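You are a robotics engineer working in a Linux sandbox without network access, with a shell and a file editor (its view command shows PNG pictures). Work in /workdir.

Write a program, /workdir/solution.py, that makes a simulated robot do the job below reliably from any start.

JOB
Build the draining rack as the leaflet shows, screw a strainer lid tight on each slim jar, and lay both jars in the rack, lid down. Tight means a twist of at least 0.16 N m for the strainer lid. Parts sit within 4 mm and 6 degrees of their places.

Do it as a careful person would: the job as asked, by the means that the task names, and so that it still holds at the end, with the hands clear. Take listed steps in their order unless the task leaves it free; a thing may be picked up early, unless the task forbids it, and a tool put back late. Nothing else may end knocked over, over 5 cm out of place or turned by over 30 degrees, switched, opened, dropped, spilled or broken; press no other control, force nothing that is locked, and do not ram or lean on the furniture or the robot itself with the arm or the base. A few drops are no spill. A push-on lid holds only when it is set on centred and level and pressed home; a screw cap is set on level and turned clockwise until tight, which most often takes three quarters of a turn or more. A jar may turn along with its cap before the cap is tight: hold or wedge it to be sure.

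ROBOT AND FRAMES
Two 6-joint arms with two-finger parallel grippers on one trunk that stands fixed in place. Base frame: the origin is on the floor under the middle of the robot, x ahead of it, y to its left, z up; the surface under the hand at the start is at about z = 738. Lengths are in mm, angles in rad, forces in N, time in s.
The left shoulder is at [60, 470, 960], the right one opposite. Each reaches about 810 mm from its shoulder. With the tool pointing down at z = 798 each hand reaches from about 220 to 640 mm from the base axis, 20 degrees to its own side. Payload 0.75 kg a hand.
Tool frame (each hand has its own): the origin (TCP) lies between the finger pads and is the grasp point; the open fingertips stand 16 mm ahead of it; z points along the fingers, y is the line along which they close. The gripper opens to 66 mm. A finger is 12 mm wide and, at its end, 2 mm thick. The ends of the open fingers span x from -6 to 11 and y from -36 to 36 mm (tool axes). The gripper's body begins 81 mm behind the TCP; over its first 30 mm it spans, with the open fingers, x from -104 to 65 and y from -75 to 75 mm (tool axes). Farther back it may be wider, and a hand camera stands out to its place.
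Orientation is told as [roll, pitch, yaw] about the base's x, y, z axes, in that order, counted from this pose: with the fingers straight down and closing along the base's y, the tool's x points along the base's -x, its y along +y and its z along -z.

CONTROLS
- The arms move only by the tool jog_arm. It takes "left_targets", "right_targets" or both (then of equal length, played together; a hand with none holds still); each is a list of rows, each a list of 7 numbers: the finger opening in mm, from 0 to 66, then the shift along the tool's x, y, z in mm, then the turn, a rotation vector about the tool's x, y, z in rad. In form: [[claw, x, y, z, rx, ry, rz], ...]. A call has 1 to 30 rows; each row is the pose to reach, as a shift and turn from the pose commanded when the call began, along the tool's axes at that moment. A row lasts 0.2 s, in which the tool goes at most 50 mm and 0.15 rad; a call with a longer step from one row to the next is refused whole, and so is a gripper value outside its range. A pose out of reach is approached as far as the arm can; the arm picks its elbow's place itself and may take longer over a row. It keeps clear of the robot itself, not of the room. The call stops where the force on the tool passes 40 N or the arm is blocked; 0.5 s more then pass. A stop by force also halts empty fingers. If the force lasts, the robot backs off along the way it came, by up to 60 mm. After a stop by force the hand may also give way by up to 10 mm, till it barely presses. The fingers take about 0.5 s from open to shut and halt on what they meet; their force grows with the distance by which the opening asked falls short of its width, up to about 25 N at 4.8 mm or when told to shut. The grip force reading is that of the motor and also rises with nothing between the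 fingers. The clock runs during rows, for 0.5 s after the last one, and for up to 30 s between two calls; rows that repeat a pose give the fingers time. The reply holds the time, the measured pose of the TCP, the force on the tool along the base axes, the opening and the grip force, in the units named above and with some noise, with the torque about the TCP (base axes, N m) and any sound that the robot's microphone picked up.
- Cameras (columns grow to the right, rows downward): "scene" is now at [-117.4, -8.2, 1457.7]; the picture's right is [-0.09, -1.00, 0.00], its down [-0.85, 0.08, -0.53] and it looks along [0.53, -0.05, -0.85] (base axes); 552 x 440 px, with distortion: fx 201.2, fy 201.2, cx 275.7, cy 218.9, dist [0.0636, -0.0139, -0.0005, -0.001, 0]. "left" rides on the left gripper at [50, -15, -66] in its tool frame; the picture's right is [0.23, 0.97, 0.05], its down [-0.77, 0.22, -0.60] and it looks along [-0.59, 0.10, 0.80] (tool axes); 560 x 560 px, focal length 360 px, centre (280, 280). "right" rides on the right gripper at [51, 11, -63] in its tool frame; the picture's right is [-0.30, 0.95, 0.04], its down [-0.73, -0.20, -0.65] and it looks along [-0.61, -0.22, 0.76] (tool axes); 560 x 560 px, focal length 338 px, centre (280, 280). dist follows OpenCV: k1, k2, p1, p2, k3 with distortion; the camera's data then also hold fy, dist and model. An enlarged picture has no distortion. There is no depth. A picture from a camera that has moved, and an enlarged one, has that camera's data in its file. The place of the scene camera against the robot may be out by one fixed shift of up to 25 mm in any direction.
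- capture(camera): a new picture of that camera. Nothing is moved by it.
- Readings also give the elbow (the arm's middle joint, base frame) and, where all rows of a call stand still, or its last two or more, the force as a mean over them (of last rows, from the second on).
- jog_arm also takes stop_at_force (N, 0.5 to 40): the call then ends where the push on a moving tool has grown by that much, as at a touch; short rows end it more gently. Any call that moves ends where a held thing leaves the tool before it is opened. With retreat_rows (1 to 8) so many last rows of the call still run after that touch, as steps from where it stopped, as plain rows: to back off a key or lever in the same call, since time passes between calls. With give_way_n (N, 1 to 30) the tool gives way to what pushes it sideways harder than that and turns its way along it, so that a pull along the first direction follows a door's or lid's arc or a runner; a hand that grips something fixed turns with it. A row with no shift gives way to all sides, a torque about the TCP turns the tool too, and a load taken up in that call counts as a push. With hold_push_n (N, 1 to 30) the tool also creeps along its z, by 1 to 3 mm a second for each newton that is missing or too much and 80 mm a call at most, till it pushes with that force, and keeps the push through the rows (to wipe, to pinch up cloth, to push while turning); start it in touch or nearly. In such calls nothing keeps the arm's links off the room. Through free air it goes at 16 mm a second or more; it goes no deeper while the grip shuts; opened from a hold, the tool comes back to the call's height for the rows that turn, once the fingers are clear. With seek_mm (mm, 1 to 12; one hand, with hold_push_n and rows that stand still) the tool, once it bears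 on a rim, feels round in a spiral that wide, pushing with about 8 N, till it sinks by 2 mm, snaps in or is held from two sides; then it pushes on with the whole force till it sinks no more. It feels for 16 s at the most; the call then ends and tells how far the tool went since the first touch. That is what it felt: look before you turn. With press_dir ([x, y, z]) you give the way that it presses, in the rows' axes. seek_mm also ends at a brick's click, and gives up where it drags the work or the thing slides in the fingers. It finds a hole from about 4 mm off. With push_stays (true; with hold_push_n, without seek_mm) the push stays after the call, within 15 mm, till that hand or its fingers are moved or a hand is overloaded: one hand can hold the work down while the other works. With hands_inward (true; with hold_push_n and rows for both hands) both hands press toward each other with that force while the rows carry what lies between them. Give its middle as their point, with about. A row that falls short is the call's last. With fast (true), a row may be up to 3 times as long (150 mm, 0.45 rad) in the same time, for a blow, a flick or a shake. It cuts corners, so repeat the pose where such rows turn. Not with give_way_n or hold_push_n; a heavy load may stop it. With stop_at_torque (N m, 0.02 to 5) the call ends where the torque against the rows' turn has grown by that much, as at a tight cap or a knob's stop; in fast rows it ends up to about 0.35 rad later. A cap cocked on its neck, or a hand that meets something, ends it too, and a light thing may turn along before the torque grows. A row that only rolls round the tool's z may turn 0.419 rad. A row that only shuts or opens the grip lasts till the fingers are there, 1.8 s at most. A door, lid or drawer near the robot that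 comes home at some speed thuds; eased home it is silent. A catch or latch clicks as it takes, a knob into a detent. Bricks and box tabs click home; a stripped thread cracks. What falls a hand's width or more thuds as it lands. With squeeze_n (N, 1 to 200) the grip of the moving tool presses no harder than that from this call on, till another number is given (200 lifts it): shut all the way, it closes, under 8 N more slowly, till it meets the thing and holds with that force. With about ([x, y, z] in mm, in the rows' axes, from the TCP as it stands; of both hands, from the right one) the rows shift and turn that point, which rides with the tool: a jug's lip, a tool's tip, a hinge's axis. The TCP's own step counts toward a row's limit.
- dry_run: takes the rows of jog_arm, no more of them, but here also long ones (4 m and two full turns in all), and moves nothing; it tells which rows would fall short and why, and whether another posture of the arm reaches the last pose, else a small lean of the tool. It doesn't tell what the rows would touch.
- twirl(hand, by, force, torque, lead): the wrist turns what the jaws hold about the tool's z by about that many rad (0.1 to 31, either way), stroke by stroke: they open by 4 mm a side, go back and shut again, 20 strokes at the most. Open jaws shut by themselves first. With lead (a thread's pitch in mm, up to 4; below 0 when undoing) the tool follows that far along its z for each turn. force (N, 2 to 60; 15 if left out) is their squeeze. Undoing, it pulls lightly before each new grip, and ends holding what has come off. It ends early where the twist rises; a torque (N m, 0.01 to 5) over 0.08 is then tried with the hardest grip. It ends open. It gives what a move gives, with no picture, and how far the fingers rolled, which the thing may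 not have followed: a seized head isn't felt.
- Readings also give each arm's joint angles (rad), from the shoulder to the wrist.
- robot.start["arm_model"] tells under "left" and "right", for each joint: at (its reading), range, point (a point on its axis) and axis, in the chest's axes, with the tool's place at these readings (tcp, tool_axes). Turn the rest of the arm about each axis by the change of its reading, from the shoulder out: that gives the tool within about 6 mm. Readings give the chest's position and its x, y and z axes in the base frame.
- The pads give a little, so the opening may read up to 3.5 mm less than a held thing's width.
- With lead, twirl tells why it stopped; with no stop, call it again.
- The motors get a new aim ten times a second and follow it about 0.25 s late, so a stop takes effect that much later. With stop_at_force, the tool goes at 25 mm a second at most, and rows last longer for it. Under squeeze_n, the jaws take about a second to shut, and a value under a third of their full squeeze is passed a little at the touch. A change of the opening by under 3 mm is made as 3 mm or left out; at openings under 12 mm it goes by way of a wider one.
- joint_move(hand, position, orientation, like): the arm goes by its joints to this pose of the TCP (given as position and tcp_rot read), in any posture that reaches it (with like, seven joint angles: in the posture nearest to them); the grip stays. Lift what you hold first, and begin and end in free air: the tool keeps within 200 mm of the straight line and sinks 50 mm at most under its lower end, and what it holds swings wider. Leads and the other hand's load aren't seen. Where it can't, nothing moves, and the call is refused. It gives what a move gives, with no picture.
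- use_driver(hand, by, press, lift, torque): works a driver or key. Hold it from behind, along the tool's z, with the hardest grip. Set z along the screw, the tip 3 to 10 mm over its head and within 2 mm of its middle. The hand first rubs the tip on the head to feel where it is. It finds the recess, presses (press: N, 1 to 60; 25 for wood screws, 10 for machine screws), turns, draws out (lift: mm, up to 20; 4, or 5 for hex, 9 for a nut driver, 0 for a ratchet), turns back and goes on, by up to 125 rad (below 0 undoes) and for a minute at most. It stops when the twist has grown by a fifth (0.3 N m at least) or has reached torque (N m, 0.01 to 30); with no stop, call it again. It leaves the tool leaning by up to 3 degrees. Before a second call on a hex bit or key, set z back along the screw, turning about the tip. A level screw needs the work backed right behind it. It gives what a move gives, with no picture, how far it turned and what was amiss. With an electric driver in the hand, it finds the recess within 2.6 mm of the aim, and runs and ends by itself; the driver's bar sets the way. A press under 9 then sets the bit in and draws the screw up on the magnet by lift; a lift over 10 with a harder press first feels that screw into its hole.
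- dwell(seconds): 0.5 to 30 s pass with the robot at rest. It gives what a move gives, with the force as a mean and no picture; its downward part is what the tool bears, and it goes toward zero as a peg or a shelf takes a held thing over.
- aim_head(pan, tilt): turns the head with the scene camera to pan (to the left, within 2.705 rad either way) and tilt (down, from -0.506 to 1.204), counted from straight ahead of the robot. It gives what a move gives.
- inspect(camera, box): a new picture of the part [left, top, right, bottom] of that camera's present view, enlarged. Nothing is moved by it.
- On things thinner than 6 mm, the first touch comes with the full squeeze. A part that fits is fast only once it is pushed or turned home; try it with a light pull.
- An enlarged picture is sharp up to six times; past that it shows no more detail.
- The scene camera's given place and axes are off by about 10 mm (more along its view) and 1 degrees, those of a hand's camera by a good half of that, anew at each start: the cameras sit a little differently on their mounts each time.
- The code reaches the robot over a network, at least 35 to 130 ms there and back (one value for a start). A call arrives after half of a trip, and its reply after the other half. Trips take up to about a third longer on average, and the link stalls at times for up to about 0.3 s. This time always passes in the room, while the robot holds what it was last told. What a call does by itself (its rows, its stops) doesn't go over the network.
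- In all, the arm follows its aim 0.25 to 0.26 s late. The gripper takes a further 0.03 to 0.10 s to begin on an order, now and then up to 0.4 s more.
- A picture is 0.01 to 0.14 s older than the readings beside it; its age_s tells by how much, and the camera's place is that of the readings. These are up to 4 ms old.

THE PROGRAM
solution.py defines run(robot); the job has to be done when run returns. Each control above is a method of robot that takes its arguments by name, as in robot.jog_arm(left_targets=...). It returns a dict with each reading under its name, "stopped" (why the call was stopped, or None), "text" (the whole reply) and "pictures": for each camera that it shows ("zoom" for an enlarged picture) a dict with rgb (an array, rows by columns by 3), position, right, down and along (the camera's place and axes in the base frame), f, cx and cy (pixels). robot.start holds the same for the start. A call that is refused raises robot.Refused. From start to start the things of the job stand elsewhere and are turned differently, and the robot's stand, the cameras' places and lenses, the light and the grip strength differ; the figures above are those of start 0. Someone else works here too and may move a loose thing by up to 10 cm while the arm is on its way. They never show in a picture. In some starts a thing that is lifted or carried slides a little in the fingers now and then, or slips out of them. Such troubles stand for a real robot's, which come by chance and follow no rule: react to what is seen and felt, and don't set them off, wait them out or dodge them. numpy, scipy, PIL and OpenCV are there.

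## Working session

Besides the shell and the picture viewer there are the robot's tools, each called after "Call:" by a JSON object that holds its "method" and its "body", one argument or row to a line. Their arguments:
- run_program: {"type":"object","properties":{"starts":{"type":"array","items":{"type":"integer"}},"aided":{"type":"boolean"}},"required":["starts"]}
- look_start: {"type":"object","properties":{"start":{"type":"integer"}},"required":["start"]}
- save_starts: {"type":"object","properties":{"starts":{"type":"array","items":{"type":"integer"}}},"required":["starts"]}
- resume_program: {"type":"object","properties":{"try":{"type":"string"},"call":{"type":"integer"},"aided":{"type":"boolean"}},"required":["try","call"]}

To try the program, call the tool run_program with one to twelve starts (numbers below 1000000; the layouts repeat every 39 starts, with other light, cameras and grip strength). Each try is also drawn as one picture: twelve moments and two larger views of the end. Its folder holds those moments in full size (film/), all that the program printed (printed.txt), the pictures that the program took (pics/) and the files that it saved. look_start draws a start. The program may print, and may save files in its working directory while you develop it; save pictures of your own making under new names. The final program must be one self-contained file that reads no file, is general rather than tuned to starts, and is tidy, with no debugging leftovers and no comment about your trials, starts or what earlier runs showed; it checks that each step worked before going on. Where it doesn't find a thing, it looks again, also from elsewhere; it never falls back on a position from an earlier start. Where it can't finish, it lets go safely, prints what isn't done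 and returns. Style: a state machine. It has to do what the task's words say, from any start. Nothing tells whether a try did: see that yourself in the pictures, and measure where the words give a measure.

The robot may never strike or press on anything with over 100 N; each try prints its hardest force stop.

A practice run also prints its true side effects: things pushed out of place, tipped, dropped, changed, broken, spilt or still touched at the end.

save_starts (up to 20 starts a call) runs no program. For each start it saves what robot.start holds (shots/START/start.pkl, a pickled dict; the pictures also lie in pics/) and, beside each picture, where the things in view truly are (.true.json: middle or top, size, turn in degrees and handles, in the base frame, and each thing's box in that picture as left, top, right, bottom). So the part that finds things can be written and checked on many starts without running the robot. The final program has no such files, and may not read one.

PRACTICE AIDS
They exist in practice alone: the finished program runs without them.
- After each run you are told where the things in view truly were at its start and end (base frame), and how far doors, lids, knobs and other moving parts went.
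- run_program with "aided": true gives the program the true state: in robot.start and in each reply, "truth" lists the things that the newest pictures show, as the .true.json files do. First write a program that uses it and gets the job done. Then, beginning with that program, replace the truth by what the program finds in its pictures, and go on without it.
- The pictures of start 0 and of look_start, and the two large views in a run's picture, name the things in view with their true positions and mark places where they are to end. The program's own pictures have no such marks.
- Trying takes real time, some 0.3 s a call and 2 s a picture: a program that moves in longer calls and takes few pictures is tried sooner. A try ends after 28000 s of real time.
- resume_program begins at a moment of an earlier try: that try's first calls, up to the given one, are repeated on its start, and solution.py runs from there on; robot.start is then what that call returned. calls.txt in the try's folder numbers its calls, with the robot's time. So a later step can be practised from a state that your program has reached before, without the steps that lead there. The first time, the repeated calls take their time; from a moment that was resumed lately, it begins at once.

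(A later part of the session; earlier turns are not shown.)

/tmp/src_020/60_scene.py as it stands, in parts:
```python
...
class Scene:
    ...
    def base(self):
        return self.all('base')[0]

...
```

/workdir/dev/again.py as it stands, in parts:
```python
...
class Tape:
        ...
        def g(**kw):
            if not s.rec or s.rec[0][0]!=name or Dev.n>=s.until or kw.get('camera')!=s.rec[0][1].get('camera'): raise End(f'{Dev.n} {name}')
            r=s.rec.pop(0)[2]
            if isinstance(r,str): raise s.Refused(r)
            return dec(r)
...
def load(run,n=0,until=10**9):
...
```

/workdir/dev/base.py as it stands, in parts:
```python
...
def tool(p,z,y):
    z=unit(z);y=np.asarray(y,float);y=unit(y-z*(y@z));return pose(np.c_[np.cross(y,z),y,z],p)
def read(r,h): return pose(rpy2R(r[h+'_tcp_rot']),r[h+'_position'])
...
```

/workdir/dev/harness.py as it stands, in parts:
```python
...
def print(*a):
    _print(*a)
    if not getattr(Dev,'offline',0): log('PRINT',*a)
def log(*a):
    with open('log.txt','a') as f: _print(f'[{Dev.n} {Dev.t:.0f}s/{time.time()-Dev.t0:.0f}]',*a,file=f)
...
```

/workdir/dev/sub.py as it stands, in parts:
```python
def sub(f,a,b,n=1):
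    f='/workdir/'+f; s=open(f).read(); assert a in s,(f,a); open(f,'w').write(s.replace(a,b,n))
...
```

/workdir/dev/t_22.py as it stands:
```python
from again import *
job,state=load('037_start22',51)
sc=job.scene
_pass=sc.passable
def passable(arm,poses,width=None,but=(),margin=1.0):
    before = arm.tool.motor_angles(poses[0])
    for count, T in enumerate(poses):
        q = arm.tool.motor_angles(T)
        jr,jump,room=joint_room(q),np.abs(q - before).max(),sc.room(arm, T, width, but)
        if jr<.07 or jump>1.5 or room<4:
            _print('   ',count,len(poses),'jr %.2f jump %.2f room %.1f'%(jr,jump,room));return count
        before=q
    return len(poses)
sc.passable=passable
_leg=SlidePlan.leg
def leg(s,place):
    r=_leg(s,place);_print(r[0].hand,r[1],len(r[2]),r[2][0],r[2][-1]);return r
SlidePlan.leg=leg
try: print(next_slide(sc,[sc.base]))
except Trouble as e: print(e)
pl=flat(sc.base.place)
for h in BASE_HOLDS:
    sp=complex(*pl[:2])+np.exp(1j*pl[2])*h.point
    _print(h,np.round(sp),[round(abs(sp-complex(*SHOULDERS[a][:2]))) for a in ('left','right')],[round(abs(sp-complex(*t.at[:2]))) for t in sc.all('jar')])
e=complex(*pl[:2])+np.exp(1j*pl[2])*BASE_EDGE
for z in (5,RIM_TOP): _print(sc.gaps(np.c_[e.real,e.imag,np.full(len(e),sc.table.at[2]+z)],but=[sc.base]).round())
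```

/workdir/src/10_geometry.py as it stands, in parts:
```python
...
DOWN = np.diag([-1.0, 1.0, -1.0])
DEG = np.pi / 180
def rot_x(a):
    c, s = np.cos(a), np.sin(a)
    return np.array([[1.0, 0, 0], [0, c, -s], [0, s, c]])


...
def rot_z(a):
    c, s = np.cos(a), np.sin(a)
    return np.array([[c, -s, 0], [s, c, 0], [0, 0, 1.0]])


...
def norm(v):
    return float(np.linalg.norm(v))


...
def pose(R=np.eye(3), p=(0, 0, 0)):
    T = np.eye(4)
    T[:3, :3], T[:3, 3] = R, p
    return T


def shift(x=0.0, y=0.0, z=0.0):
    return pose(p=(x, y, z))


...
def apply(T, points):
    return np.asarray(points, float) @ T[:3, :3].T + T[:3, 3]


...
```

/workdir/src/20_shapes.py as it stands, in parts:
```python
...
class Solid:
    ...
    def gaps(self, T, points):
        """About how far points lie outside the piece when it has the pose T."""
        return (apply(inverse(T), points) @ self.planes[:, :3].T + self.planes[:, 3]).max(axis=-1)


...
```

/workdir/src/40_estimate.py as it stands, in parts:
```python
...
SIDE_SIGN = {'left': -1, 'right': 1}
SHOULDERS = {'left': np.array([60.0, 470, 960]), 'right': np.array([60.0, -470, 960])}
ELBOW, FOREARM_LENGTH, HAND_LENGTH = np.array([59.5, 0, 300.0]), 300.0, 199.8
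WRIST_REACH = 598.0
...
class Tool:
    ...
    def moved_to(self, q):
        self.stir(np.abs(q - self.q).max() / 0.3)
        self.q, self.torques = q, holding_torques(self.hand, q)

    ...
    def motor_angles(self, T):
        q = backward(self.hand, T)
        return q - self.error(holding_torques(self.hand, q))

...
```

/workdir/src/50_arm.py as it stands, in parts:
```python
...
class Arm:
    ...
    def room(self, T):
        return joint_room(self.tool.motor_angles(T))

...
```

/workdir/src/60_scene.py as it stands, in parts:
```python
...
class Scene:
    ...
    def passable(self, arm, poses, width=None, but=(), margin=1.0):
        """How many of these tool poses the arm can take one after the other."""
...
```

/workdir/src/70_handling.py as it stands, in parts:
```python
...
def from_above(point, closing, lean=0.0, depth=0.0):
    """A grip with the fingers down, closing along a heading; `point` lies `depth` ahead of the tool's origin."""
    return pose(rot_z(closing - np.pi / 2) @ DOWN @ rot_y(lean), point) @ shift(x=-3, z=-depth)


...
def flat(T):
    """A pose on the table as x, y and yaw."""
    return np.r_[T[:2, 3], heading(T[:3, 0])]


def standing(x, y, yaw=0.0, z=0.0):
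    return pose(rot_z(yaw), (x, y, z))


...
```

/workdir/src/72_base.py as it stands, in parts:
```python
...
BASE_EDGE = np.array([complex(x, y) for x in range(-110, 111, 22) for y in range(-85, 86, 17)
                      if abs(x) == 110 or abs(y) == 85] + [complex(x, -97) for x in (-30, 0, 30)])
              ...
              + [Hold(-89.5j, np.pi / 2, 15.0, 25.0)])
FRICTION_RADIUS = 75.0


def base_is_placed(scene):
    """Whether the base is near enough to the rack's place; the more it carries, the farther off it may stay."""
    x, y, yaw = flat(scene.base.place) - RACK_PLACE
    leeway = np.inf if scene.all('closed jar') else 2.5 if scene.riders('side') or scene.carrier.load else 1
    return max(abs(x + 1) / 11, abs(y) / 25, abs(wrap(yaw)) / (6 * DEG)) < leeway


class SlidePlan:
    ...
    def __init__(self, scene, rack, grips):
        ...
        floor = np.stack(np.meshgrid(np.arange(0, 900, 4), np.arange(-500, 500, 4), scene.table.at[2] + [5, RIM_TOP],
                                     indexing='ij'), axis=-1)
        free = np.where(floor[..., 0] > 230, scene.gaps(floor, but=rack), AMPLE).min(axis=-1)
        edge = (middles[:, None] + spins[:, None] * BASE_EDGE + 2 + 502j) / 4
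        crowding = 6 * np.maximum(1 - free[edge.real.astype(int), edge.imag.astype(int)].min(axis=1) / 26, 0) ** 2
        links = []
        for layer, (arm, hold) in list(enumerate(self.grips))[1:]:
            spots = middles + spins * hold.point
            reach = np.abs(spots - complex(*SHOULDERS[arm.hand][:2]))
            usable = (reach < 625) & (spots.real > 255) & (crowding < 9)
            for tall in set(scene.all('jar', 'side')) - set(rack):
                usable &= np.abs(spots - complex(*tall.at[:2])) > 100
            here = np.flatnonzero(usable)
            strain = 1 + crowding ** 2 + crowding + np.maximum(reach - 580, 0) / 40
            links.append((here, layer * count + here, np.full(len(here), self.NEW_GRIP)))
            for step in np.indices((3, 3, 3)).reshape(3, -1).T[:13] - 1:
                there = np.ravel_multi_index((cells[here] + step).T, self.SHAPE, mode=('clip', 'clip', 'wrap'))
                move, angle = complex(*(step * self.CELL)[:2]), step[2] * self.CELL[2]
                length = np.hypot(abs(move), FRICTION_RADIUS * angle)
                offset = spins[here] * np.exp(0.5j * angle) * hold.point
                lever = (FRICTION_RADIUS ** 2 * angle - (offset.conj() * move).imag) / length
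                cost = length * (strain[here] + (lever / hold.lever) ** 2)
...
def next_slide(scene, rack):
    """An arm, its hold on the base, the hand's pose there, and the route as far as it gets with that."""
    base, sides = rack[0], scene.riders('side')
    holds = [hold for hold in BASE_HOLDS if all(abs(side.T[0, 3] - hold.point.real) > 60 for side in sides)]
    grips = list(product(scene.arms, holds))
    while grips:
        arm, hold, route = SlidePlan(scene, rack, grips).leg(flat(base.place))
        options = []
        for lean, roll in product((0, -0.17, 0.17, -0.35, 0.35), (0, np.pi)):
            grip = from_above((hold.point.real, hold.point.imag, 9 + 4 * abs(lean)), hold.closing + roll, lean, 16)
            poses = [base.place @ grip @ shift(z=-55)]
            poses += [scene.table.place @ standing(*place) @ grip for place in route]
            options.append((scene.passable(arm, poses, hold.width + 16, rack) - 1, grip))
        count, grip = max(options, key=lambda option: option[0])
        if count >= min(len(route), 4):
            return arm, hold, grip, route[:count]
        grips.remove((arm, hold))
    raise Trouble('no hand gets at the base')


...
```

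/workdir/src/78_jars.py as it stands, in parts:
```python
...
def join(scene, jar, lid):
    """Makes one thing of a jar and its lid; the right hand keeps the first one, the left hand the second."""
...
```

```bash
cd /workdir && sed -i 's/_print/print/g' dev/t_22.py && ./py dev/t_22.py | cut -c1-200 | head -150
```

```text
left Hold(point=(97-52j), closing=0, width=26.0, lever=40.0) 31 [583.44  -4.76   2.56] [286.   -50.     1.57]
    0 32 jr -0.23 jump 0.00 room 30.0
    0 32 jr -0.23 jump 0.00 room 30.0
    0 32 jr -0.23 jump 0.00 room 30.0
    0 32 jr -0.05 jump 0.00 room 30.0
    0 32 jr -0.04 jump 0.00 room 30.0
    0 32 jr -0.23 jump 0.00 room 30.0
    0 32 jr -0.23 jump 0.00 room 30.0
    0 32 jr -0.04 jump 0.00 room 30.0
    0 32 jr -0.04 jump 0.00 room 30.0
    0 32 jr -0.23 jump 0.00 room 30.0
left Hold(point=(97+0j), closing=0, width=26.0, lever=40.0) 33 [583.44  -4.76   2.56] [286.   -50.     1.57]
    0 34 jr -0.23 jump 0.00 room 30.0
    0 34 jr -0.23 jump 0.00 room 30.0
    0 34 jr -0.23 jump 0.00 room 30.0
    0 34 jr -0.23 jump 0.00 room 30.0
    0 34 jr -0.23 jump 0.00 room 30.0
    0 34 jr -0.23 jump 0.00 room 30.0
    0 34 jr -0.23 jump 0.00 room 30.0
    0 34 jr -0.02 jump 0.00 room 30.0
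    0 34 jr -0.01 jump 0.00 room 30.0
    0 34 jr -0.23 jump 0.00 room 30.0
right Hold(point=83.5j, closing=1.5707963267948966, width=3.0, lever=18.0) 16 [583.44  -4.76   2.56] [361.   -80.     2.09]
    0 17 jr -0.23 jump 0.00 room 30.0
    0 17 jr -0.23 jump 0.00 room 30.0
    0 17 jr -0.23 jump 0.00 room 30.0
    0 17 jr -0.23 jump 0.00 room 30.0
    0 17 jr -0.23 jump 0.00 room 30.0
    0 17 jr -0.23 jump 0.00 room 30.0
    0 17 jr -0.23 jump 0.00 room 26.3
    0 17 jr 0.03 jump 0.00 room 30.0
    0 17 jr 0.05 jump 0.00 room 30.0
    0 17 jr -0.23 jump 0.00 room 25.6
right Hold(point=(55+83.5j), closing=1.5707963267948966, width=3.0, lever=18.0) 2 [583.44  -4.76   2.56] [571.    -5.     2.49]
    0 3 jr -0.23 jump 0.00 room 30.0
    0 3 jr -0.23 jump 0.00 room 30.0
    0 3 jr -0.23 jump 0.00 room 30.0
    0 3 jr 0.03 jump 0.00 room 30.0
    0 3 jr 0.05 jump 0.00 room 30.0
    0 3 jr -0.23 jump 0.00 room 30.0
    0 3 jr -0.23 jump 0.00 room 30.0
    1 3 jr 0.01 jump 0.09 room 18.4
    1 3 jr 0.02 jump 0.09 room 19.0
    0 3 jr -0.23 jump 0.00 room 30.0
no hand gets at the base
Hold(point=(-97-52j), closing=0, width=26.0, lever=40.0) (693-14j) [797, 780] [305, 234]
Hold(point=(-97+0j), closing=0, width=26.0, lever=40.0) (665-58j) [803, 732] [256, 182]
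Hold(point=(-97+52j), closing=0, width=26.0, lever=40.0) (636-101j) [811, 684] [208, 130]
Hold(point=(97-52j), closing=0, width=26.0, lever=40.0) (531+92j) [604, 733] [408, 303]
Hold(point=(97+0j), closing=0, width=26.0, lever=40.0) (502+48j) [611, 681] [373, 265]
Hold(point=(97+52j), closing=0, width=26.0, lever=40.0) (474+5j) [623, 630] [342, 232]
Hold(point=(-55-83.5j), closing=1.5707963267948966, width=3.0, lever=18.0) (675+35j) [753, 796] [349, 269]
Hold(point=(-55+83.5j), closing=1.5707963267948966, width=3.0, lever=18.0) (584-105j) [778, 639] [205, 107]
Hold(point=83.5j, closing=1.5707963267948966, width=3.0, lever=18.0) (538-75j) [725, 620] [245, 137]
Hold(point=(55-83.5j), closing=1.5707963267948966, width=3.0, lever=18.0) (583+95j) [643, 770] [405, 306]
Hold(point=(55+83.5j), closing=1.5707963267948966, width=3.0, lever=18.0) (492-45j) [672, 606] [290, 180]
Hold(point=(-0-89.5j), closing=1.5707963267948966, width=15.0, lever=25.0) (632+70j) [698, 787] [379, 288]
[30. 30. 30. 30. 30. 30. 30. 30. 30. 30. 22. 30. 17. 30. 30. 30. 30. 30. 30. 30. 30. 30. 30. 30. 30. 30. 30. 30. 30. 30. 30. 30. 30. 30. 30. 30. 30. 30. 30. 30. 30. 30. 30.]
[30. 30. 30. 30. 30. 30. 30. 30. 30. 30. 22. 30. 17. 30. 30. 30. 30. 30. 30. 30. 30. 30. 30. 30. 30. 30. 30. 30. 30. 30. 30. 30. 30. 30. 30. 30. 30. 30. 30. 30. 30. 30. 30.]
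```

```bash
cd /workdir && cat src/10_geometry.py src/50_arm.py
```

```text
from collections import Counter, namedtuple
from itertools import product, repeat

import cv2
import numpy as np
from scipy.sparse import csr_matrix
from scipy.sparse.csgraph import dijkstra
from scipy.spatial import ConvexHull
from scipy.spatial.transform import Rotation

# ---------------------------------------------------------------- geometry

EX, EY, EZ = np.eye(3)
DOWN = np.diag([-1.0, 1.0, -1.0])
DEG = np.pi / 180


def rot_x(a):
    c, s = np.cos(a), np.sin(a)
    return np.array([[1.0, 0, 0], [0, c, -s], [0, s, c]])


def rot_y(a):
    c, s = np.cos(a), np.sin(a)
    return np.array([[c, 0, s], [0, 1.0, 0], [-s, 0, c]])


def rot_z(a):
    c, s = np.cos(a), np.sin(a)
    return np.array([[c, -s, 0], [s, c, 0], [0, 0, 1.0]])


def turn(vector):
    return cv2.Rodrigues(np.array(vector, float))[0]


def turn_vector(R):
    return Rotation.from_matrix(R).as_rotvec()


def norm(v):
    return float(np.linalg.norm(v))


def unit(v):
    return np.asarray(v, float) / max(norm(v), 1e-9)


def wrap(angle):
    return (angle + np.pi) % (2 * np.pi) - np.pi


def heading(v):
    return float(np.arctan2(v[1], v[0]))


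def angle_between(a, b):
    return float(np.arccos(np.clip(unit(a) @ unit(b), -1, 1)))


def pose(R=np.eye(3), p=(0, 0, 0)):
    T = np.eye(4)
    T[:3, :3], T[:3, 3] = R, p
    return T


def shift(x=0.0, y=0.0, z=0.0):
    return pose(p=(x, y, z))


def inverse(T):
    return pose(T[:3, :3].T, -T[:3, :3].T @ T[:3, 3])


def apply(T, points):
    return np.asarray(points, float) @ T[:3, :3].T + T[:3, 3]


def from_twist(t):
    return pose(turn(t[3:]), t[:3])


def to_twist(T):
    return np.r_[T[:3, 3], turn_vector(T[:3, :3])]


def blend(A, B, share):
    return A @ from_twist(to_twist(inverse(A) @ B) * share)


def frame(origin, z, y):
    """The pose with this z axis whose y axis is nearest to the given one."""
    z = unit(z)
    y = unit(y - z * (np.asarray(y) @ z))
    return pose(np.c_[np.cross(y, z), y, z], origin)


# ---------------------------------------------------------------- moving an arm

FULL_OPEN = 66.0


class Trouble(Exception):
    """A step did not work out; the state machine looks again and decides how to go on."""


def read_pose(reply, hand):
    return pose(Rotation.from_euler('xyz', reply[hand + '_tcp_rot']).as_matrix() @ DOWN, reply[hand + '_position'])


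def eased(count):
    """Shares of a way for rows that start and end gently, at most 1 / count apart."""
    count = max(int(np.ceil(count)), 1)
    speeds = np.ones(count) if count < 3 else np.r_[0.3, 0.7, np.ones(count - 2), 0.65, 0.3, 0.1]
    return np.cumsum(speeds) / speeds.sum()


class Arm:
    """Moves the true tool frame, leading the soft joints by what gravity and friction take."""
    SOFTNESS = np.array([1.5, 2.85, 2.9, 12.0, 12.0, 60.0]) * 1e-3
    FRICTION = np.array([2.5, 2.0, 2.0, 3.0, 4.0, 4.5]) * 1e-3
    LOAD_FRICTION = np.array([0, 1.9, 1.9, 0, 4.0, 0]) * 1e-3

    def __init__(self, robot, hand):
        self.robot, self.hand, self.reply = robot, hand, robot.start
        self.command = read_pose(robot.start, hand)
        self.command_known = False
        self.lens = robot.start['pictures'][hand]
        self.mount = inverse(self.command) @ View(self.lens).told
        self.claw = self.span = FULL_OPEN
        self.tool = self.camera = self.load = None
        self.sticking = np.ones((2, 6))

    def enrol(self, belief):
        self.tool = Tool(belief, self.hand, backward(self.hand, read_pose(self.reply, self.hand)))
        self.camera = Node(belief, self.tool, self.mount, doubt((4, 4, 8), 0.5))

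    @property
    def width(self):
        return self.reply[self.hand + '_gripper_width']

    @property
    def place(self):
        return self.tool.place

    @property
    def gripping(self):
        """Whether the fingers stand as far apart as the thing that they were last shut on is wide."""
        return -4.5 < self.width - self.span < 2.5 and self.width > 1

    def note(self, reply):
        self.reply = reply
        self.tool.moved_to(backward(self.hand, read_pose(reply, self.hand)))

    def lead(self, q, directions):
        """How far the command must lie ahead of these angles for the joints to move in these directions."""
        torques = holding_torques(self.hand, q)
        friction = (self.FRICTION + self.LOAD_FRICTION * np.abs(torques)) * np.where(directions > 0, *self.sticking)
        return self.SOFTNESS * torques + directions * friction

    def lose_command(self):
        self.command = forward(self.hand, self.tool.q + self.lead(self.tool.q, np.zeros(6)))
        self.command_known = False

    def anchor(self):
        """In free air: makes the commanded pose known again by giving it outright."""
        if self.command_known:
            return
        q = self.tool.q + self.lead(self.tool.q, np.zeros(6))
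        T = forward(self.hand, q)
        angles = Rotation.from_matrix(T[:3, :3] @ DOWN).as_euler('xyz')
        try:
            self.note(self.robot.joint_move(hand=self.hand, position=T[:3, 3].tolist(), orientation=angles.tolist(),
                                            like=np.insert(q, 2, 0).tolist()))
        except self.robot.Refused:
            return
        self.command, self.command_known = T, True

    def send(self, commands, **options):
        """Plays commanded poses as rows; gives the reason if the robot stopped early."""
        steps, last = [], self.command
        for T in commands:
            way = to_twist(inverse(last) @ T)
            count = int(max(norm(way[:3]) / 48, norm(way[3:]) / 0.145)) + 1
            steps += [blend(last, T, (k + 1) / count) for k in range(count)]
            last = T
        for first in range(0, len(steps), 30):
            part = steps[first:first + 30]
            rows = [[float(self.claw), *to_twist(inverse(self.command) @ T).tolist()] for T in part]
            self.note(self.robot.jog_arm(**{self.hand + '_targets': rows}, **options))
            self.command = part[-1]
            if self.reply['stopped'] or 'out of reach' in self.reply['text']:
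                self.lose_command()
                return self.reply['stopped'] or 'the %s hand fell short' % self.hand
        return None

    def follow(self, path, free=True, push=np.zeros(3)):
        """Takes the motors along a list of angles, pressing with the force `push` (N) on what is in the way."""
        q = self.tool.q
        beyond = np.maximum(JOINT_LOW - [q, *path], [q, *path] - JOINT_HIGH).max(axis=1)
        if beyond.max() > max(beyond[0], 0) + 0.15 or np.abs(np.diff([q, *path], axis=0)).max() > 1:
            raise Trouble('the %s arm cannot bend that way' % self.hand)
        rest = self.lead(q, np.zeros(6))
        ahead = backward(self.hand, self.command) - q - rest
        directions = np.clip(ahead / np.abs(self.lead(q, np.where(ahead > 0, 1, -1)) - rest), -1, 1)
        commands, turned_at = [], q
        push = push + (WEIGHTS[self.load.kind] if self.load else 0) * EZ
        for goal in path:
            moving = np.abs(goal - turned_at) > 6e-4
            directions = np.where(moving, np.sign(goal - turned_at), directions)
            turned_at = np.where(moving, goal, turned_at)
            tool, _, points, axes = chain(self.hand, goal)
            press = self.SOFTNESS * (np.cross(axes, tool[:3, 3] - points) @ push) * 1e-3
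            led = goal + self.lead(goal, directions) + press
            commands.append(forward(self.hand, np.clip(led, JOINT_LOW + 0.003, JOINT_HIGH - 0.003)))
        stopped = self.send(commands + commands[-1:] * 2)
        if stopped:
            raise Trouble(stopped)
        if free and self.command_known:
            self.learn_friction(path[-1], directions, np.abs(self.tool.q - q) > 3e-3)

    def learn_friction(self, goal, directions, moved):
        assumed = np.abs(self.lead(goal, directions) - self.lead(goal, np.zeros(6)))
        for j in np.flatnonzero(moved & (np.abs(directions) == 1)):
            short = (goal[j] - self.tool.q[j]) * directions[j] / assumed[j]
            side = int(directions[j] < 0)
            self.sticking[side, j] = np.clip(self.sticking[side, j] * (1 + 0.3 * np.clip(short, -0.5, 0.5)), 0.3, 2.5)

    def room(self, T):
        return joint_room(self.tool.motor_angles(T))

    def line_path(self, start, goal, step):
        """Angles for rows that go straight from one pose to another, by about `step` mm a row."""
        way = to_twist(inverse(start) @ goal)
        count = max(norm(way[:3]), 250 * norm(way[3:])) / step
        return [self.tool.motor_angles(blend(start, goal, share)) for share in eased(count)]

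    def escape_path(self, start, goal, step):
        """Like a line's path, but the tool gives way where the arm's reach or a joint's range ends."""
        path = np.unwrap(self.line_path(start, within_reach(self.hand, goal), step), axis=0)
        return list(np.clip(path, np.minimum(JOINT_LOW + 0.04, path[0]), np.maximum(JOINT_HIGH - 0.04, path[0])))

    def withdraw(self, T, step):
        self.follow(self.escape_path(self.place, T, step), free=False)

    def line(self, T, step=20.0, **options):
        self.follow(self.line_path(self.place, T, step), **options)

    def reach(self, T, step=20.0, within=1.0, tries=3):
        """Moves straight to a pose and corrects until the readings agree with it."""
        self.line(T, step)
        for _ in range(tries):
            if self.miss(T) <= within:
                break
            self.line(T, 4.0)

    def shut(self, thing, width):
        self.span = width
        self.grip(0.0)
        if not self.gripping:
            raise Trouble('the fingers did not close on the %s' % thing.kind)

    def take_over(self, thing, grip):
        """Shuts the fingers, which push the thing into their middle; it rides with the tool from now on."""
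        self.shut(thing, grip.width)
        thing.hand_over(self.tool)
        thing.loosen(thing.about_parent(doubt((0.7, 2, 0.7), (1.5, 0.3, 1.5))))
        pinched, closing = grip.T[:3, 3] * SPINES[thing.kind], thing.T[1, :3]
        centred = shift(y=-apply(thing.T, pinched)[1]) @ thing.T
        thing.pin(centred, np.r_[closing, np.cross(pinched, closing)][None] / 0.4)
        self.load = thing

    def bringing(self, T):
        """The tool's pose that gives the load this pose."""
        return T @ inverse(self.load.T)

    def miss(self, T):
        way = to_twist(inverse(self.place) @ T)
        return max(norm(way[:3]), 100 * norm(way[3:]))

    def swing_path(self, start, goal, step=35.0):
        """Angles for rows that go from one posture to another by the joints."""
        poses = [forward(self.hand, start + (goal - start) * share) for share in np.linspace(0, 1, 7)]
        ways = [to_twist(inverse(A) @ B) for A, B in zip(poses, poses[1:])]
        count = 6 * max(max(norm(way[:3]), 270 * norm(way[3:])) for way in ways) / step
        return [start + (goal - start) * share for share in eased(max(count, np.abs(goal - start).max() / 0.15))]

    def grip(self, opening, **options):
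        self.claw = opening
        stopped = self.send([self.command] * 3, **options)
        if stopped:
            raise Trouble(stopped)

    def points(self, T, width=None, loaded=True):
        """Points on the elbow, the forearm, the hand and its load when the tool has this pose."""
        width, q = self.width if width is None else width, backward(self.hand, T)
        fore = chain(self.hand, q)[1]
        points = [apply(T, HAND_CLOUD), apply(fore, FOREARM_CLOUD), apply(upper_arm(fore, q), UPPER_ARM[1].corners)]
        points += [apply(T @ shift(y=side * width / 2), FINGER_CLOUDS[side]) for side in (-1, 1)]
        if self.load and loaded:
            points.append(apply(T @ self.load.T, CLOUDS[self.load.kind]))
        return np.vstack(points)

    def fingers(self):
        return [(FINGERS[side], self.place @ shift(y=side * self.width / 2)) for side in (-1, 1)]

    def limbs(self):
        """The shapes of the whole arm with their places."""
        tool, fore = self.tool.links()[:2]
        return self.fingers() + [(HAND, tool), (FOREARM, fore), (UPPER_ARM, upper_arm(fore, self.tool.q))]
```

```bash
cd /workdir && sed -n 60,150p src/20_shapes.py; cat dev/t_base.py
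```

```text
    for x in (-SLOT_X, SLOT_X):
        for s in (-1, 1):
            for xs, ys in (((x + 3 * s, x + 5.8 * s), (-67.3, 67.3)), ((x - 5.8, x + 5.8), (64.5 * s, 67.3 * s))):
                shape += [box(xs, ys, (TRAY_FLOOR, SLOT_TOP), 'dark'),
                          box(xs, ys, (SLOT_TOP, SLOT_TOP + 0.02), 'sheen')]
    for s in (-1, 1):
        shape += [box((107 * s, 110 * s), (-85, 85), (0, RIM_TOP)), box((-110, 110), (82 * s, 85 * s), (0, RIM_TOP))]
    return shape + [box((-30, 30), (-97, -84.9), (13.2, RIM_TOP), 'green'),
                    box((-110, 110), (-85, 85), (0, TRAY_FLOOR - 2))]


def side_shape():
    """Origin in the middle of the foot edge; y runs toward the high end."""
    (y1, z1), (y2, z2), (y3, z3) = NOTCHES
    r, ear, cut = NOTCH_RADIUS, 10.0, 2.8
    tops = [[(-64, z1 + ear - cut), (cut - 64, z1 + ear), (y1 - r - cut, z1 + ear), (y1 - r, z1 + ear - cut)],
            [(y1 + r, z1 + 7.2), (y2 - 13.2, z2 + ear), (y2 - r - cut, z2 + ear), (y2 - r, z2 + ear - cut)],
            [(y2 + r, z2 + 6.9), (y3 - 13.3, z3 + ear), (y3 - r - cut, z3 + ear), (y3 - r, z3 + ear - cut)],
            [(y3 + r, z3 + ear - cut), (y3 + r + cut, z3 + ear), (64 - cut, z3 + ear), (64, z3 + ear - cut)]]
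    for y, z in NOTCHES:
        arc = [(y - r, z - 1.5), (y - 2.4, z - 5.2), (y + 2.4, z - 5.2), (y + r, z - 1.5)]
        tops += [arc[i:i + 2] for i in range(3)]
    return [Solid([(x, y, z) for x in (-2.5, 2.5) for y, z in top + [(top[0][0], 0), (top[-1][0], 0)]], 'orange')
            for top in tops]


def rail_shape():
    """Origin in the middle; x runs along the rod."""
    rings = [(x, RING_RADIUS) for x in (-61.5, -16.5, 16.5, 61.5)] + [(-98.5, 7.9), (98.5, 7.9)]
    return [drum([(-95.5, ROD_RADIUS), (95.5, ROD_RADIUS)], 'steel', axis=0, sides=20)] + [
        drum([(x - 3, r - 0.8), (x - 2.2, r), (x + 2.2, r), (x + 3, r - 0.8)], 'dark', axis=0, sides=20)
        for x, r in rings]


def jar_shape():
    """Body, loose and dense sprouts, neck and the top of the sprouts' core; origin in the middle of the bottom."""
    return [drum([(0, 24.3), (4, JAR_RADIUS), (86.3, JAR_RADIUS), (94, 24.4)], 'glass'),
            drum([(2, 26), (83, 26)], 'sprouts', 'glass'), drum([(4, 22), (69.5, 22)]),
            drum([(94, 24.4), (JAR_HEIGHT, 24.4)], 'glass'), drum([(70.3, 15.9), (70.4, 15.9)], 'core')]


def lid_shape():
    """Origin in the middle of the open end."""
    return [drum([(0, 28.3), (0.6, LID_RADIUS), (LID_HEIGHT - 0.8, LID_RADIUS), (LID_HEIGHT, 28)], 'green'),
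            drum([(LID_HEIGHT - 0.4, 21.1), (LID_HEIGHT - 0.3, 21.1)], 'mesh')]


def closed_jar_shape():
    return jar_shape()[:3] + [drum([(3.8, 19), (3.9, 19)], 'core')] + moved(lid_shape(), shift(z=LID_TIGHT))


def jar_board_shape():
    holders = [box((x - 6, x + 6), (-68, 68), (BOARD_TOP, 22), tone='wood') for x in (70, 115)]
    return [box((-132.5, 132.5), (-85, 85), (0, BOARD_TOP), 'wood')] + holders


def rail_board_shape():
    bars = [box((x - 4, x + 4), (-70, 70), (BOARD_TOP, 22), tone='wood') for x in (-85, 85)]
    return [box((-117.5, 117.5), (-85, 85), (0, BOARD_TOP), 'wood')] + bars


def finger_shape(side):
    """One finger in tool axes, its tip's inner face at y = 0."""
    def wedge(levels, look):
        return Solid([(x, side * y, z) for z, xs, ys in levels for x in xs for y in ys], look, 'dark')
    return [wedge([(16, (-1.2, 8.7), (0, 1.6)), (-30, (-17.7, 17.8), (4.5, 22.2))], 'dark'),
            wedge([(-27, (-18.5, 18.5), (3, 23)), (-49, (-30, 30), (4, 29)), (-64, (-30, 30), (4, 29))], None),
            wedge([(-64, (-23, 23), (0, 29)), (-81, (-23, 23), (0, 29))], None)]


SHAPES = {'base': base_shape(), 'side': side_shape(), 'rail': rail_shape(), 'jar': jar_shape(), 'lid': lid_shape(),
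          'closed jar': closed_jar_shape(), 'jar board': jar_board_shape(), 'rail board': rail_board_shape()}
JARS = ('jar', 'closed jar')
ROUND = JARS + ('lid',)
WIDTHS = {'side': 5.0, 'rail': 2 * ROD_RADIUS, 'lid': 2 * LID_RADIUS, 'jar': 2 * JAR_RADIUS}
SPINES = {'side': EY + EZ, 'rail': EX, 'jar': EZ, 'lid': EZ, 'closed jar': EZ}  # the axes that a grip centres
WEIGHTS = {'side': 0.2, 'rail': 0.2, 'jar': 0.8, 'lid': 0.1, 'closed jar': 0.9}
FINGERS = {side: finger_shape(side) for side in (-1, 1)}
HAND = [box((-30, 34), (-76, 76), (-108, -80), tone='dark'), box((35, 69), (-30, 30), (-90, -58), tone='camera'),
        box((-42, 32), (-32, 32), (-225, -108), tone='dark'), box((-114, -42), (-25, 25), (-160, -95), tone='dark')]
FOREARM = [box((-30, 30), (-35, 35), (-20, 320), tone='dark'), box((-25, 25), (-55, 55), (-20, 70), tone='dark')]
UPPER_ARM = [box((-25, 25), (-30, 30), (0, 240), tone='dark'), box((-25, 85), (-55, 55), (240, 330), tone='dark')]
PLATFORM = [box((-400, 182), (-620, 620), (772, 836), tone='dark')]
LEAFLET_ZONE = [Solid([(x, y, z) for y in (-350, 260) for x, z in ((700, 800), (810, 1020), (950, 1020), (950, 800))])]
HAZE = drum([(0, 120), (120, 120)], sides=12)  # round the last place of a thing that has gone missing
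CLOUDS = {kind: cloud(shape, 9) for kind, shape in SHAPES.items()}
HULLS = {kind: Solid(np.vstack([solid.corners for solid in shape])) for kind, shape in SHAPES.items()}
FINGER_CLOUDS = {side: cloud(shape, 7) for side, shape in FINGERS.items()}
HAND_CLOUD, FOREARM_CLOUD = cloud(HAND, 16), cloud(FOREARM, 30)


from replay import *
import json
for k in range(12):
    st=pickle.load(open(f'/workdir/shots/{k}/start.pkl','rb'));sc=Workplace(Fake(dict(start=st)))
    D=json.load(open(glob.glob(f'/workdir/shots/{k}/pics/*scene.true.json')[0]));Dev.truth=D if isinstance(D,list) else D['things'];from_truth(sc)
    for a in sc.arms: a.tool.moved_to(a.tool.motor_angles(pose(rot_z(0.5 * SIDE_SIGN[a.hand]) @ DOWN, (290, -470 * SIDE_SIGN[a.hand], 1010))))
    b=sc.all('base')[0];t0=time.time();out=[]
    while not base_is_placed(b) and len(out)<6:
        try: arm,h,g,r=next_slide(sc,b);c=len(r)
        except Trouble: out.append(('FAIL',arm.hand,h));break
        gap=sc.gaps(np.array([apply(sc.table.place @ standing(*p), np.c_[BASE_EDGE.real,BASE_EDGE.imag,BASE_EDGE.real*0+5]) for p in r[:c]]),but=[b]).min(1)
        out.append((arm.hand[0],h.point,c,len(r),int(gap[0]),int(gap.min())));b.T=standing(*r[c-1])
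    print(k,out,'%.0fs'%(time.time()-t0))
```

```bash
cd /workdir && sed -n 1,135p src/40_estimate.py; sed -n 1,60p src/20_shapes.py; cat dev/replay.py
```

```text
# ---------------------------------------------------------------- arm kinematics

SIDE_SIGN = {'left': -1, 'right': 1}
SHOULDERS = {'left': np.array([60.0, 470, 960]), 'right': np.array([60.0, -470, 960])}
ELBOW, FOREARM_LENGTH, HAND_LENGTH = np.array([59.5, 0, 300.0]), 300.0, 199.8
WRIST_REACH = 598.0
JOINT_LOW = np.array([-3.054, -1.815, 0.035, -3.054, -1.832, -3.054])
JOINT_HIGH = np.array([3.054, 1.221, 3.106, 3.054, 2.199, 3.054])


def chain(hand, q):
    """The tool's pose, the forearm's pose, and a point on and the direction of each joint's axis."""
    s, shoulder = SIDE_SIGN[hand], SHOULDERS[hand]
    upper = rot_z(s * q[0]) @ rot_y(q[1])
    elbow, fore = shoulder + upper @ ELBOW, upper @ rot_y(q[2])
    wrist, bent = elbow + FOREARM_LENGTH * fore[:, 2], fore @ rot_z(s * q[3]) @ rot_y(q[4])
    tool = pose(bent @ rot_z(s * q[5]), wrist + HAND_LENGTH * bent[:, 2])
    axes = np.array([s * EZ, upper[:, 1], upper[:, 1], s * fore[:, 2], bent[:, 1], s * bent[:, 2]])
    return tool, pose(fore, elbow), np.array([shoulder, shoulder, elbow, wrist, wrist, wrist]), axes


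def upper_arm(fore, q):
    return fore @ pose(rot_y(-q[2])) @ shift(*-ELBOW)


def forward(hand, q):
    return chain(hand, q)[0]


def backward(hand, T):
    """Joint angles for a tool pose, elbow up and wrist bent forward; the arm is stretched if it falls short."""
    s, upper = SIDE_SIGN[hand], norm(ELBOW)
    wrist = T[:3, 3] - HAND_LENGTH * T[:3, 2] - SHOULDERS[hand]
    crook = np.arctan2(ELBOW[0], ELBOW[2])
    bend = np.arccos(np.clip((wrist @ wrist - upper ** 2 - FOREARM_LENGTH ** 2) / (2 * upper * FOREARM_LENGTH), -1, 1))
    lean = (np.arctan2(norm(wrist[:2]), wrist[2]) - crook
            - np.arctan2(FOREARM_LENGTH * np.sin(bend), upper + FOREARM_LENGTH * np.cos(bend)))
    M = (rot_z(heading(wrist)) @ rot_y(lean + bend + crook)).T @ T[:3, :3]
    return np.array([s * heading(wrist), lean, bend + crook, s * heading(M[:, 2]),
                     np.arccos(np.clip(M[2, 2], -1, 1)), s * np.arctan2(M[2, 1], -M[2, 0])])


def within_reach(hand, T):
    """The pose, drawn level toward the shoulder as far as the arm needs it."""
    wrist = T[:3, 3] - HAND_LENGTH * T[:3, 2] - SHOULDERS[hand]
    excess = norm(wrist[:2]) - np.sqrt(WRIST_REACH ** 2 - wrist[2] ** 2)
    return shift(*-max(excess, 0) * unit(wrist[:2])) @ T


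def joint_room(q):
    """The least angle left to a joint's limit, to a stretched elbow or to a straight wrist."""
    return min((q - JOINT_LOW).min(), (JOINT_HIGH - q).min(), q[2] - 0.42, q[4] - 0.25)


def holding_torques(hand, q):
    """Rough torques (N m) with which the motors carry the arm."""
    tool, fore, points, axes = chain(hand, q)
    masses = [(0.8, (points[1] + 2 * points[2]) / 3, 2), (0.75, apply(fore, (0, 0, 180)), 3),
              (0.7, apply(tool, (-8, 0, -125)), 6)]
    levers = np.zeros((6, 3))
    for mass, centre, carriers in masses:
        levers[:carriers] += mass * (centre - points[:carriers])
    return 9.81e-3 * (axes[:, 0] * levers[:, 1] - axes[:, 1] * levers[:, 0])


# ---------------------------------------------------------------- joint estimate of all poses

def adjoint(T):
    R = T[:3, :3]
    return np.block([[R, np.cross(T[:3, 3], R.T).T], [np.zeros((3, 3)), R]])


def doubt(mm, degrees):
    """Standard deviations of a pose along and about its own axes, as the root of a covariance."""
    return np.diag(np.r_[np.broadcast_to(mm, 3), np.broadcast_to(degrees, 3) * DEG])


class Belief:
    """One Kalman filter over the arms' errors, the cameras' mounts and the places of the things."""
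    SIZE = 160

    def __init__(self):
        self.spread = np.zeros((self.SIZE, self.SIZE))
        self.nodes, self.used = [], 0

    def enrol(self, node, count):
        self.nodes.append(node)
        self.used += count
        return np.arange(self.used - count, self.used)

    def forget(self, slots, deviations):
        self.spread[slots] = 0
        self.spread[:, slots] = 0
        self.spread[np.ix_(slots, slots)] = deviations @ deviations.T

    def snapshot(self):
        return self.spread.copy(), [dict(vars(node)) for node in self.nodes]

    def restore(self, snapshot):
        self.spread = snapshot[0].copy()
        for node, state in zip(self.nodes, snapshot[1]):
            vars(node).update(state)

    @staticmethod
    def slopes(node, origin):
        return adjoint(inverse(node.place)) @ (node.slopes() - origin.slopes())

    def relative(self, node, origin):
        """The pose of a node in the frame of another, and its spread as a twist in its own frame."""
        slopes = self.slopes(node, origin)
        return inverse(origin.place) @ node.place, slopes @ self.spread @ slopes.T

    def absorb(self, node, origin, guess, information, pull):
        """Takes in a measurement of a relative pose, given as information and pull on a twist of the guess."""
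        total = np.zeros(self.SIZE)
        for _ in range(3):
            slopes = self.slopes(node, origin)
            bent = to_twist(inverse(guess) @ inverse(origin.place) @ node.place) - slopes @ total
            gain = self.spread @ slopes.T @ np.linalg.inv(np.eye(6) + information @ slopes @ self.spread @ slopes.T)
            step = gain @ (pull - information @ bent) - total
            total += step
            for each in self.nodes:
                each.nudge(step[each.slots])
        self.spread -= gain @ information @ slopes @ self.spread
        self.spread = (self.spread + self.spread.T) / 2


class Node:
    """A frame with an uncertain pose in the frame of its parent."""

    def __init__(self, belief, parent, T, deviations):
        self.belief, self.slots = belief, belief.enrol(self, 6)
        self.put(parent, T, deviations)

    def put(self, parent, T, deviations):
# ---------------------------------------------------------------- shapes of the parts (mm)

COLOUR_AXES = {'green': (-0.6, 1.0, -0.4), 'mesh': (0.6, -1.0, 0.4), 'orange': (1.2, -0.4, -0.8),
               'wood': (0.7, 0.3, -1.0), 'steel': (-0.6, 0.0, 1.1), 'glass': (-2.6, 1.2, -0.4),
               'core': (-0.5, 2.2, -1.0)}

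SLOT_X, SLOT_TOP, TRAY_FLOOR, RIM_TOP = 90.0, 19.3, 6.5, 17.0
NOTCHES = ((-41.9, 40.1), (11.3, 57.5), (46.7, 92.8))
NOTCH_RADIUS, BOARD_TOP = 5.6, 8.0
JAR_RADIUS, JAR_HEIGHT, BAY_X = 27.9, 107.7, 39.0
LID_RADIUS, LID_HEIGHT = 28.9, 15.9
LID_LOOSE, LID_TIGHT = 101.5, 96.1  # heights of the lid's open end over the jar's bottom
ROD_RADIUS, RING_RADIUS = 5.0, 10.9


class Solid:
    """A convex piece. `look` names the feature map that shows its outline; `tone` is what it blends with."""

    def __init__(self, corners, look=None, tone=None):
        self.corners = np.asarray(corners, float)
        self.planes = np.unique(np.round(ConvexHull(self.corners).equations, 5), axis=0)
        self.centre = (self.corners.min(axis=0) + self.corners.max(axis=0)) / 2
        self.radius = np.linalg.norm(self.corners - self.centre, axis=1).max()
        self.look, self.tone = look, tone or look

    def gaps(self, T, points):
        """About how far points lie outside the piece when it has the pose T."""
        return (apply(inverse(T), points) @ self.planes[:, :3].T + self.planes[:, 3]).max(axis=-1)


def moved(shape, T):
    return [Solid(apply(T, solid.corners), solid.look, solid.tone) for solid in shape]


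def cloud(shape, spacing):
    """Points strewn over the surface of a shape."""
    points = []
    for solid in shape:
        for a, b, c in solid.corners[ConvexHull(solid.corners).simplices]:
            n = int(max(norm(a - b), norm(b - c), norm(c - a)) / spacing) + 1
            points += [a + ((b - a) * i + (c - a) * j) / n for i in range(n + 1) for j in range(n + 1 - i)]
    points = np.vstack([solid.corners for solid in shape] + [points])
    return points[np.unique(np.round(points / spacing), axis=0, return_index=True)[1]]


def box(xs, ys, zs, look=None, tone=None):
    return Solid([(x, y, z) for x in xs for y in ys for z in zs], look, tone)


def drum(levels, look=None, tone=None, axis=2, sides=32):
    """A body of revolution through (height, radius) levels."""
    a = np.arange(sides) * 2 * np.pi / sides
    rings = np.vstack([np.c_[r * np.cos(a), r * np.sin(a), np.full(sides, z)] for z, r in levels])
    return Solid(np.roll(rings, axis - 2, axis=1), look, tone)


def base_shape():
    """Origin on the table midway between the slots, which run along y; the green tab is toward -y."""
    shape = []
    for x in (-SLOT_X, SLOT_X):
from lib import *
import os,time
exec(open('/workdir/dev/harness.py').read())
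def log(*a):
    if not Dev.mute: print(*a)
Dev.mute=True
class Fake:
    def __init__(s,D): s.start=D['start']
def open_run(run):
    D=pickle.load(open('/workdir/'+run+'/cal.pkl','rb'));sc=Scene(Fake(D));Dev.truth=D['truth']
    sc.lens=D['lens'];sc.head=Node(sc.belief,None,View(sc.lens).told,doubt((12,12,18),1.0))
    def view(i):
        r=D['rec'][i];v=View(r['pic']);v.arm={'left':sc.left,'right':sc.right,None:None}[r['hand']];v.camera=v.arm.camera if v.arm else sc.head
        for a,q in zip(sc.arms,r['qs']): a.tool.moved_to(q)
        Dev.n=i;v.q=v.arm and v.arm.tool.q
        return sc.situate(v)
    return D,sc,view
RUNS=['runs/011_start1','runs/011_start2']+['runs/012_start%d'%k for k in (4,5,8,10,11,42,45,48)]
os.makedirs('/tmp/w/ov',exist_ok=True);os.chdir('/tmp/w')
```

```bash
cd /workdir && cp -r src /tmp/src_037 && cat dev/sub.py && cat > /tmp/e.py <<'E'
from sub import sub, between
f='src/72_base.py'
sub(f,"""FRICTION_RADIUS = 75.0
""","""FRICTION_RADIUS = 75.0
BASE_LEANS = (0, -0.17, 0.17, -0.35, 0.35, -0.6, 0.6)  # of the hand along the edge that it holds
BASE_CANTS = (0, -0.15, 0.15)  # and across it
""")
sub(f,"""            reach = np.abs(spots - complex(*SHOULDERS[arm.hand][:2]))
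            usable = (reach < 625) & (spots.real > 255) & (crowding < 9)
""","""            outward = (spots - complex(*SHOULDERS[arm.hand][:2])) / spins / np.exp(1j * hold.closing)
            wrist = np.abs([outward.real, outward.imag]).T - HAND_LENGTH * np.sin([BASE_CANTS[-1], BASE_LEANS[-1]])
            usable = (np.linalg.norm(wrist.clip(min=0), axis=1) < WRIST_REACH) & (spots.real > 255) & (crowding < 9)
""")
sub(f,"""np.maximum(reach - 580, 0) / 40""","""np.maximum(np.abs(outward) - 580, 0) / 40""")
sub(f,"""        options = []
        for lean, roll in product((0, -0.17, 0.17, -0.35, 0.35), (0, np.pi)):
            grip = from_above((hold.point.real, hold.point.imag, 9 + 4 * abs(lean)), hold.closing + roll, lean, 16)
            poses = [base.place @ grip @ shift(z=-55)]
            poses += [scene.table.place @ standing(*place) @ grip for place in route]
            options.append((scene.passable(arm, poses, hold.width + 16, rack) - 1, grip))
""","""        options = [(0, None)]
        for cant, lean, roll in product(BASE_CANTS, BASE_LEANS, (0, np.pi)):
            tips = from_above((hold.point.real, hold.point.imag, 9 + 4 * abs(lean)), hold.closing + roll, lean)
            grip = tips @ pose(rot_x(cant)) @ shift(z=-16)
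            poses = [base.place @ grip @ shift(z=-55)]
            poses += [scene.table.place @ standing(*place) @ grip for place in route]
            if scene.room(arm, poses[1], hold.width + 16, [base]) > 0:
                options.append((scene.passable(arm, poses, hold.width + 16, rack) - 1, grip))
""")
E
./py /tmp/e.py; cat > dev/t_base2.py <<'E'
"""planner on recorded beliefs with the base put anywhere"""
from again import *
import re
rng=np.random.default_rng(int(sys.argv[1]));N=int(sys.argv[2])
for run in sys.argv[3:]:
    n=[int(m) for m in re.findall(r'\[(\d+) .*STATE (?:draw_base|take_side)',open(f'/workdir/runs/{run}/log.txt').read())][0]
    job,state=load(run,n);sc=job.scene;b=sc.base;p0=flat(b.T)
    for a in sc.arms: a.tool.moved_to(a.tool.motor_angles(pose(rot_z(0.5 * SIDE_SIGN[a.hand]) @ DOWN, (290, -460 * SIDE_SIGN[a.hand], 1010))))
    def gap(r): return sc.gaps(np.array([apply(sc.table.place @ standing(*p), np.c_[BASE_EDGE.real,BASE_EDGE.imag,BASE_EDGE.real*0+5]) for p in r]),but=[b]).min(1)
    for k in range(N):
        p=p0
        while k:
            a=rng.uniform(-2,2);p=p0+np.r_[rng.uniform(30,100)*np.array([np.cos(a),np.sin(a)]),rng.uniform(-3.2,3.2)]
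            if gap([p])[0]>4 and p[0]<650: break
        b.T=standing(*p);t0=time.time();out=[]
        while not base_is_placed(sc) and len(out)<9:
            try: arm,h,g,r=next_slide(sc,[b])
            except Trouble: out.append('FAIL');break
            G=gap(r);out.append('%s%s n%d tilt%.0f cant%.0f gap%d/%d'%(arm.hand[0],h.point,len(r),np.arccos(-g[2,2])/DEG,np.arcsin(g[2,1])/DEG,G[0],G.min()));b.T=standing(*r[-1])
        print(run,np.r_[p[:2],p[2]/DEG].round(),' | '.join(out),'%.0fs'%(time.time()-t0));sys.stdout.flush()
E
(./py dev/t_base2.py 0 1 037_start{22,12,13,14,15,16} > /tmp/a.txt 2>&1 &  ./py dev/t_base2.py 0 1 037_start{17,18,19,20,21,23} > /tmp/b.txt 2>&1; wait); cat /tmp/a.txt /tmp/b.txt
```

```text
def sub(f,a,b,n=1):
    f='/workdir/'+f; s=open(f).read(); assert a in s,(f,a); open(f,'w').write(s.replace(a,b,n))
def between(f,a,b,new):
    f='/workdir/'+f;s=open(f).read();i=s.index(a);j=s.index(b,i) if b else len(s);open(f,'w').write(s[:i]+new+s[j:])
037_start22 [583.  -5. 147.] l(97-52j) n31 tilt9 cant9 gap17/17 3s
037_start12 [ 481.  -63. -105.] l(-0-89.5j) n28 tilt10 cant0 gap17/16 | r(-97+0j) n5 tilt0 cant0 gap23/23 6s
037_start13 [574.  -4. -97.] l(-97-52j) n16 tilt9 cant9 gap22/22 | l(97+0j) n12 tilt20 cant0 gap30/30 5s
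037_start14 [564. -39. -86.] r(-0-89.5j) n40 tilt10 cant0 gap29/15 4s
037_start15 [495.  26. -79.] l(-97+0j) n16 tilt0 cant0 gap20/13 | l(97+0j) n9 tilt0 cant0 gap30/19 5s
037_start16 [497.  44.   9.] l(97+0j) n5 tilt35 cant7 gap29/22 | l(97+0j) n11 tilt10 cant0 gap22/17 4s
037_start17 [ 468.  -45. -105.] r(97+0j) n14 tilt0 cant0 gap30/21 | r(-97+0j) n10 tilt0 cant0 gap30/30 5s
037_start18 [503. -11.  19.] r(-97+52j) n10 tilt0 cant0 gap17/17 | l(97+0j) n9 tilt10 cant0 gap30/21 4s
037_start19 [ 524.  -53. -177.] r(97+52j) n9 tilt0 cant0 gap30/19 | r(-97+0j) n10 tilt0 cant0 gap30/22 5s
037_start20 [ 427.   22. -172.] l(-97+0j) n12 tilt13 cant8 gap30/27 | l(97-52j) n5 tilt0 cant0 gap27/17 5s
037_start21 [557.  24. -97.] r(-0-89.5j) n35 tilt20 cant0 gap19/19 | r(-0-89.5j) n3 tilt0 cant0 gap30/25 5s
037_start23 [551.  31. -96.] r(97+0j) n15 tilt13 cant8 gap30/18 | r(-97+0j) n12 tilt20 cant0 gap30/17 4s
```

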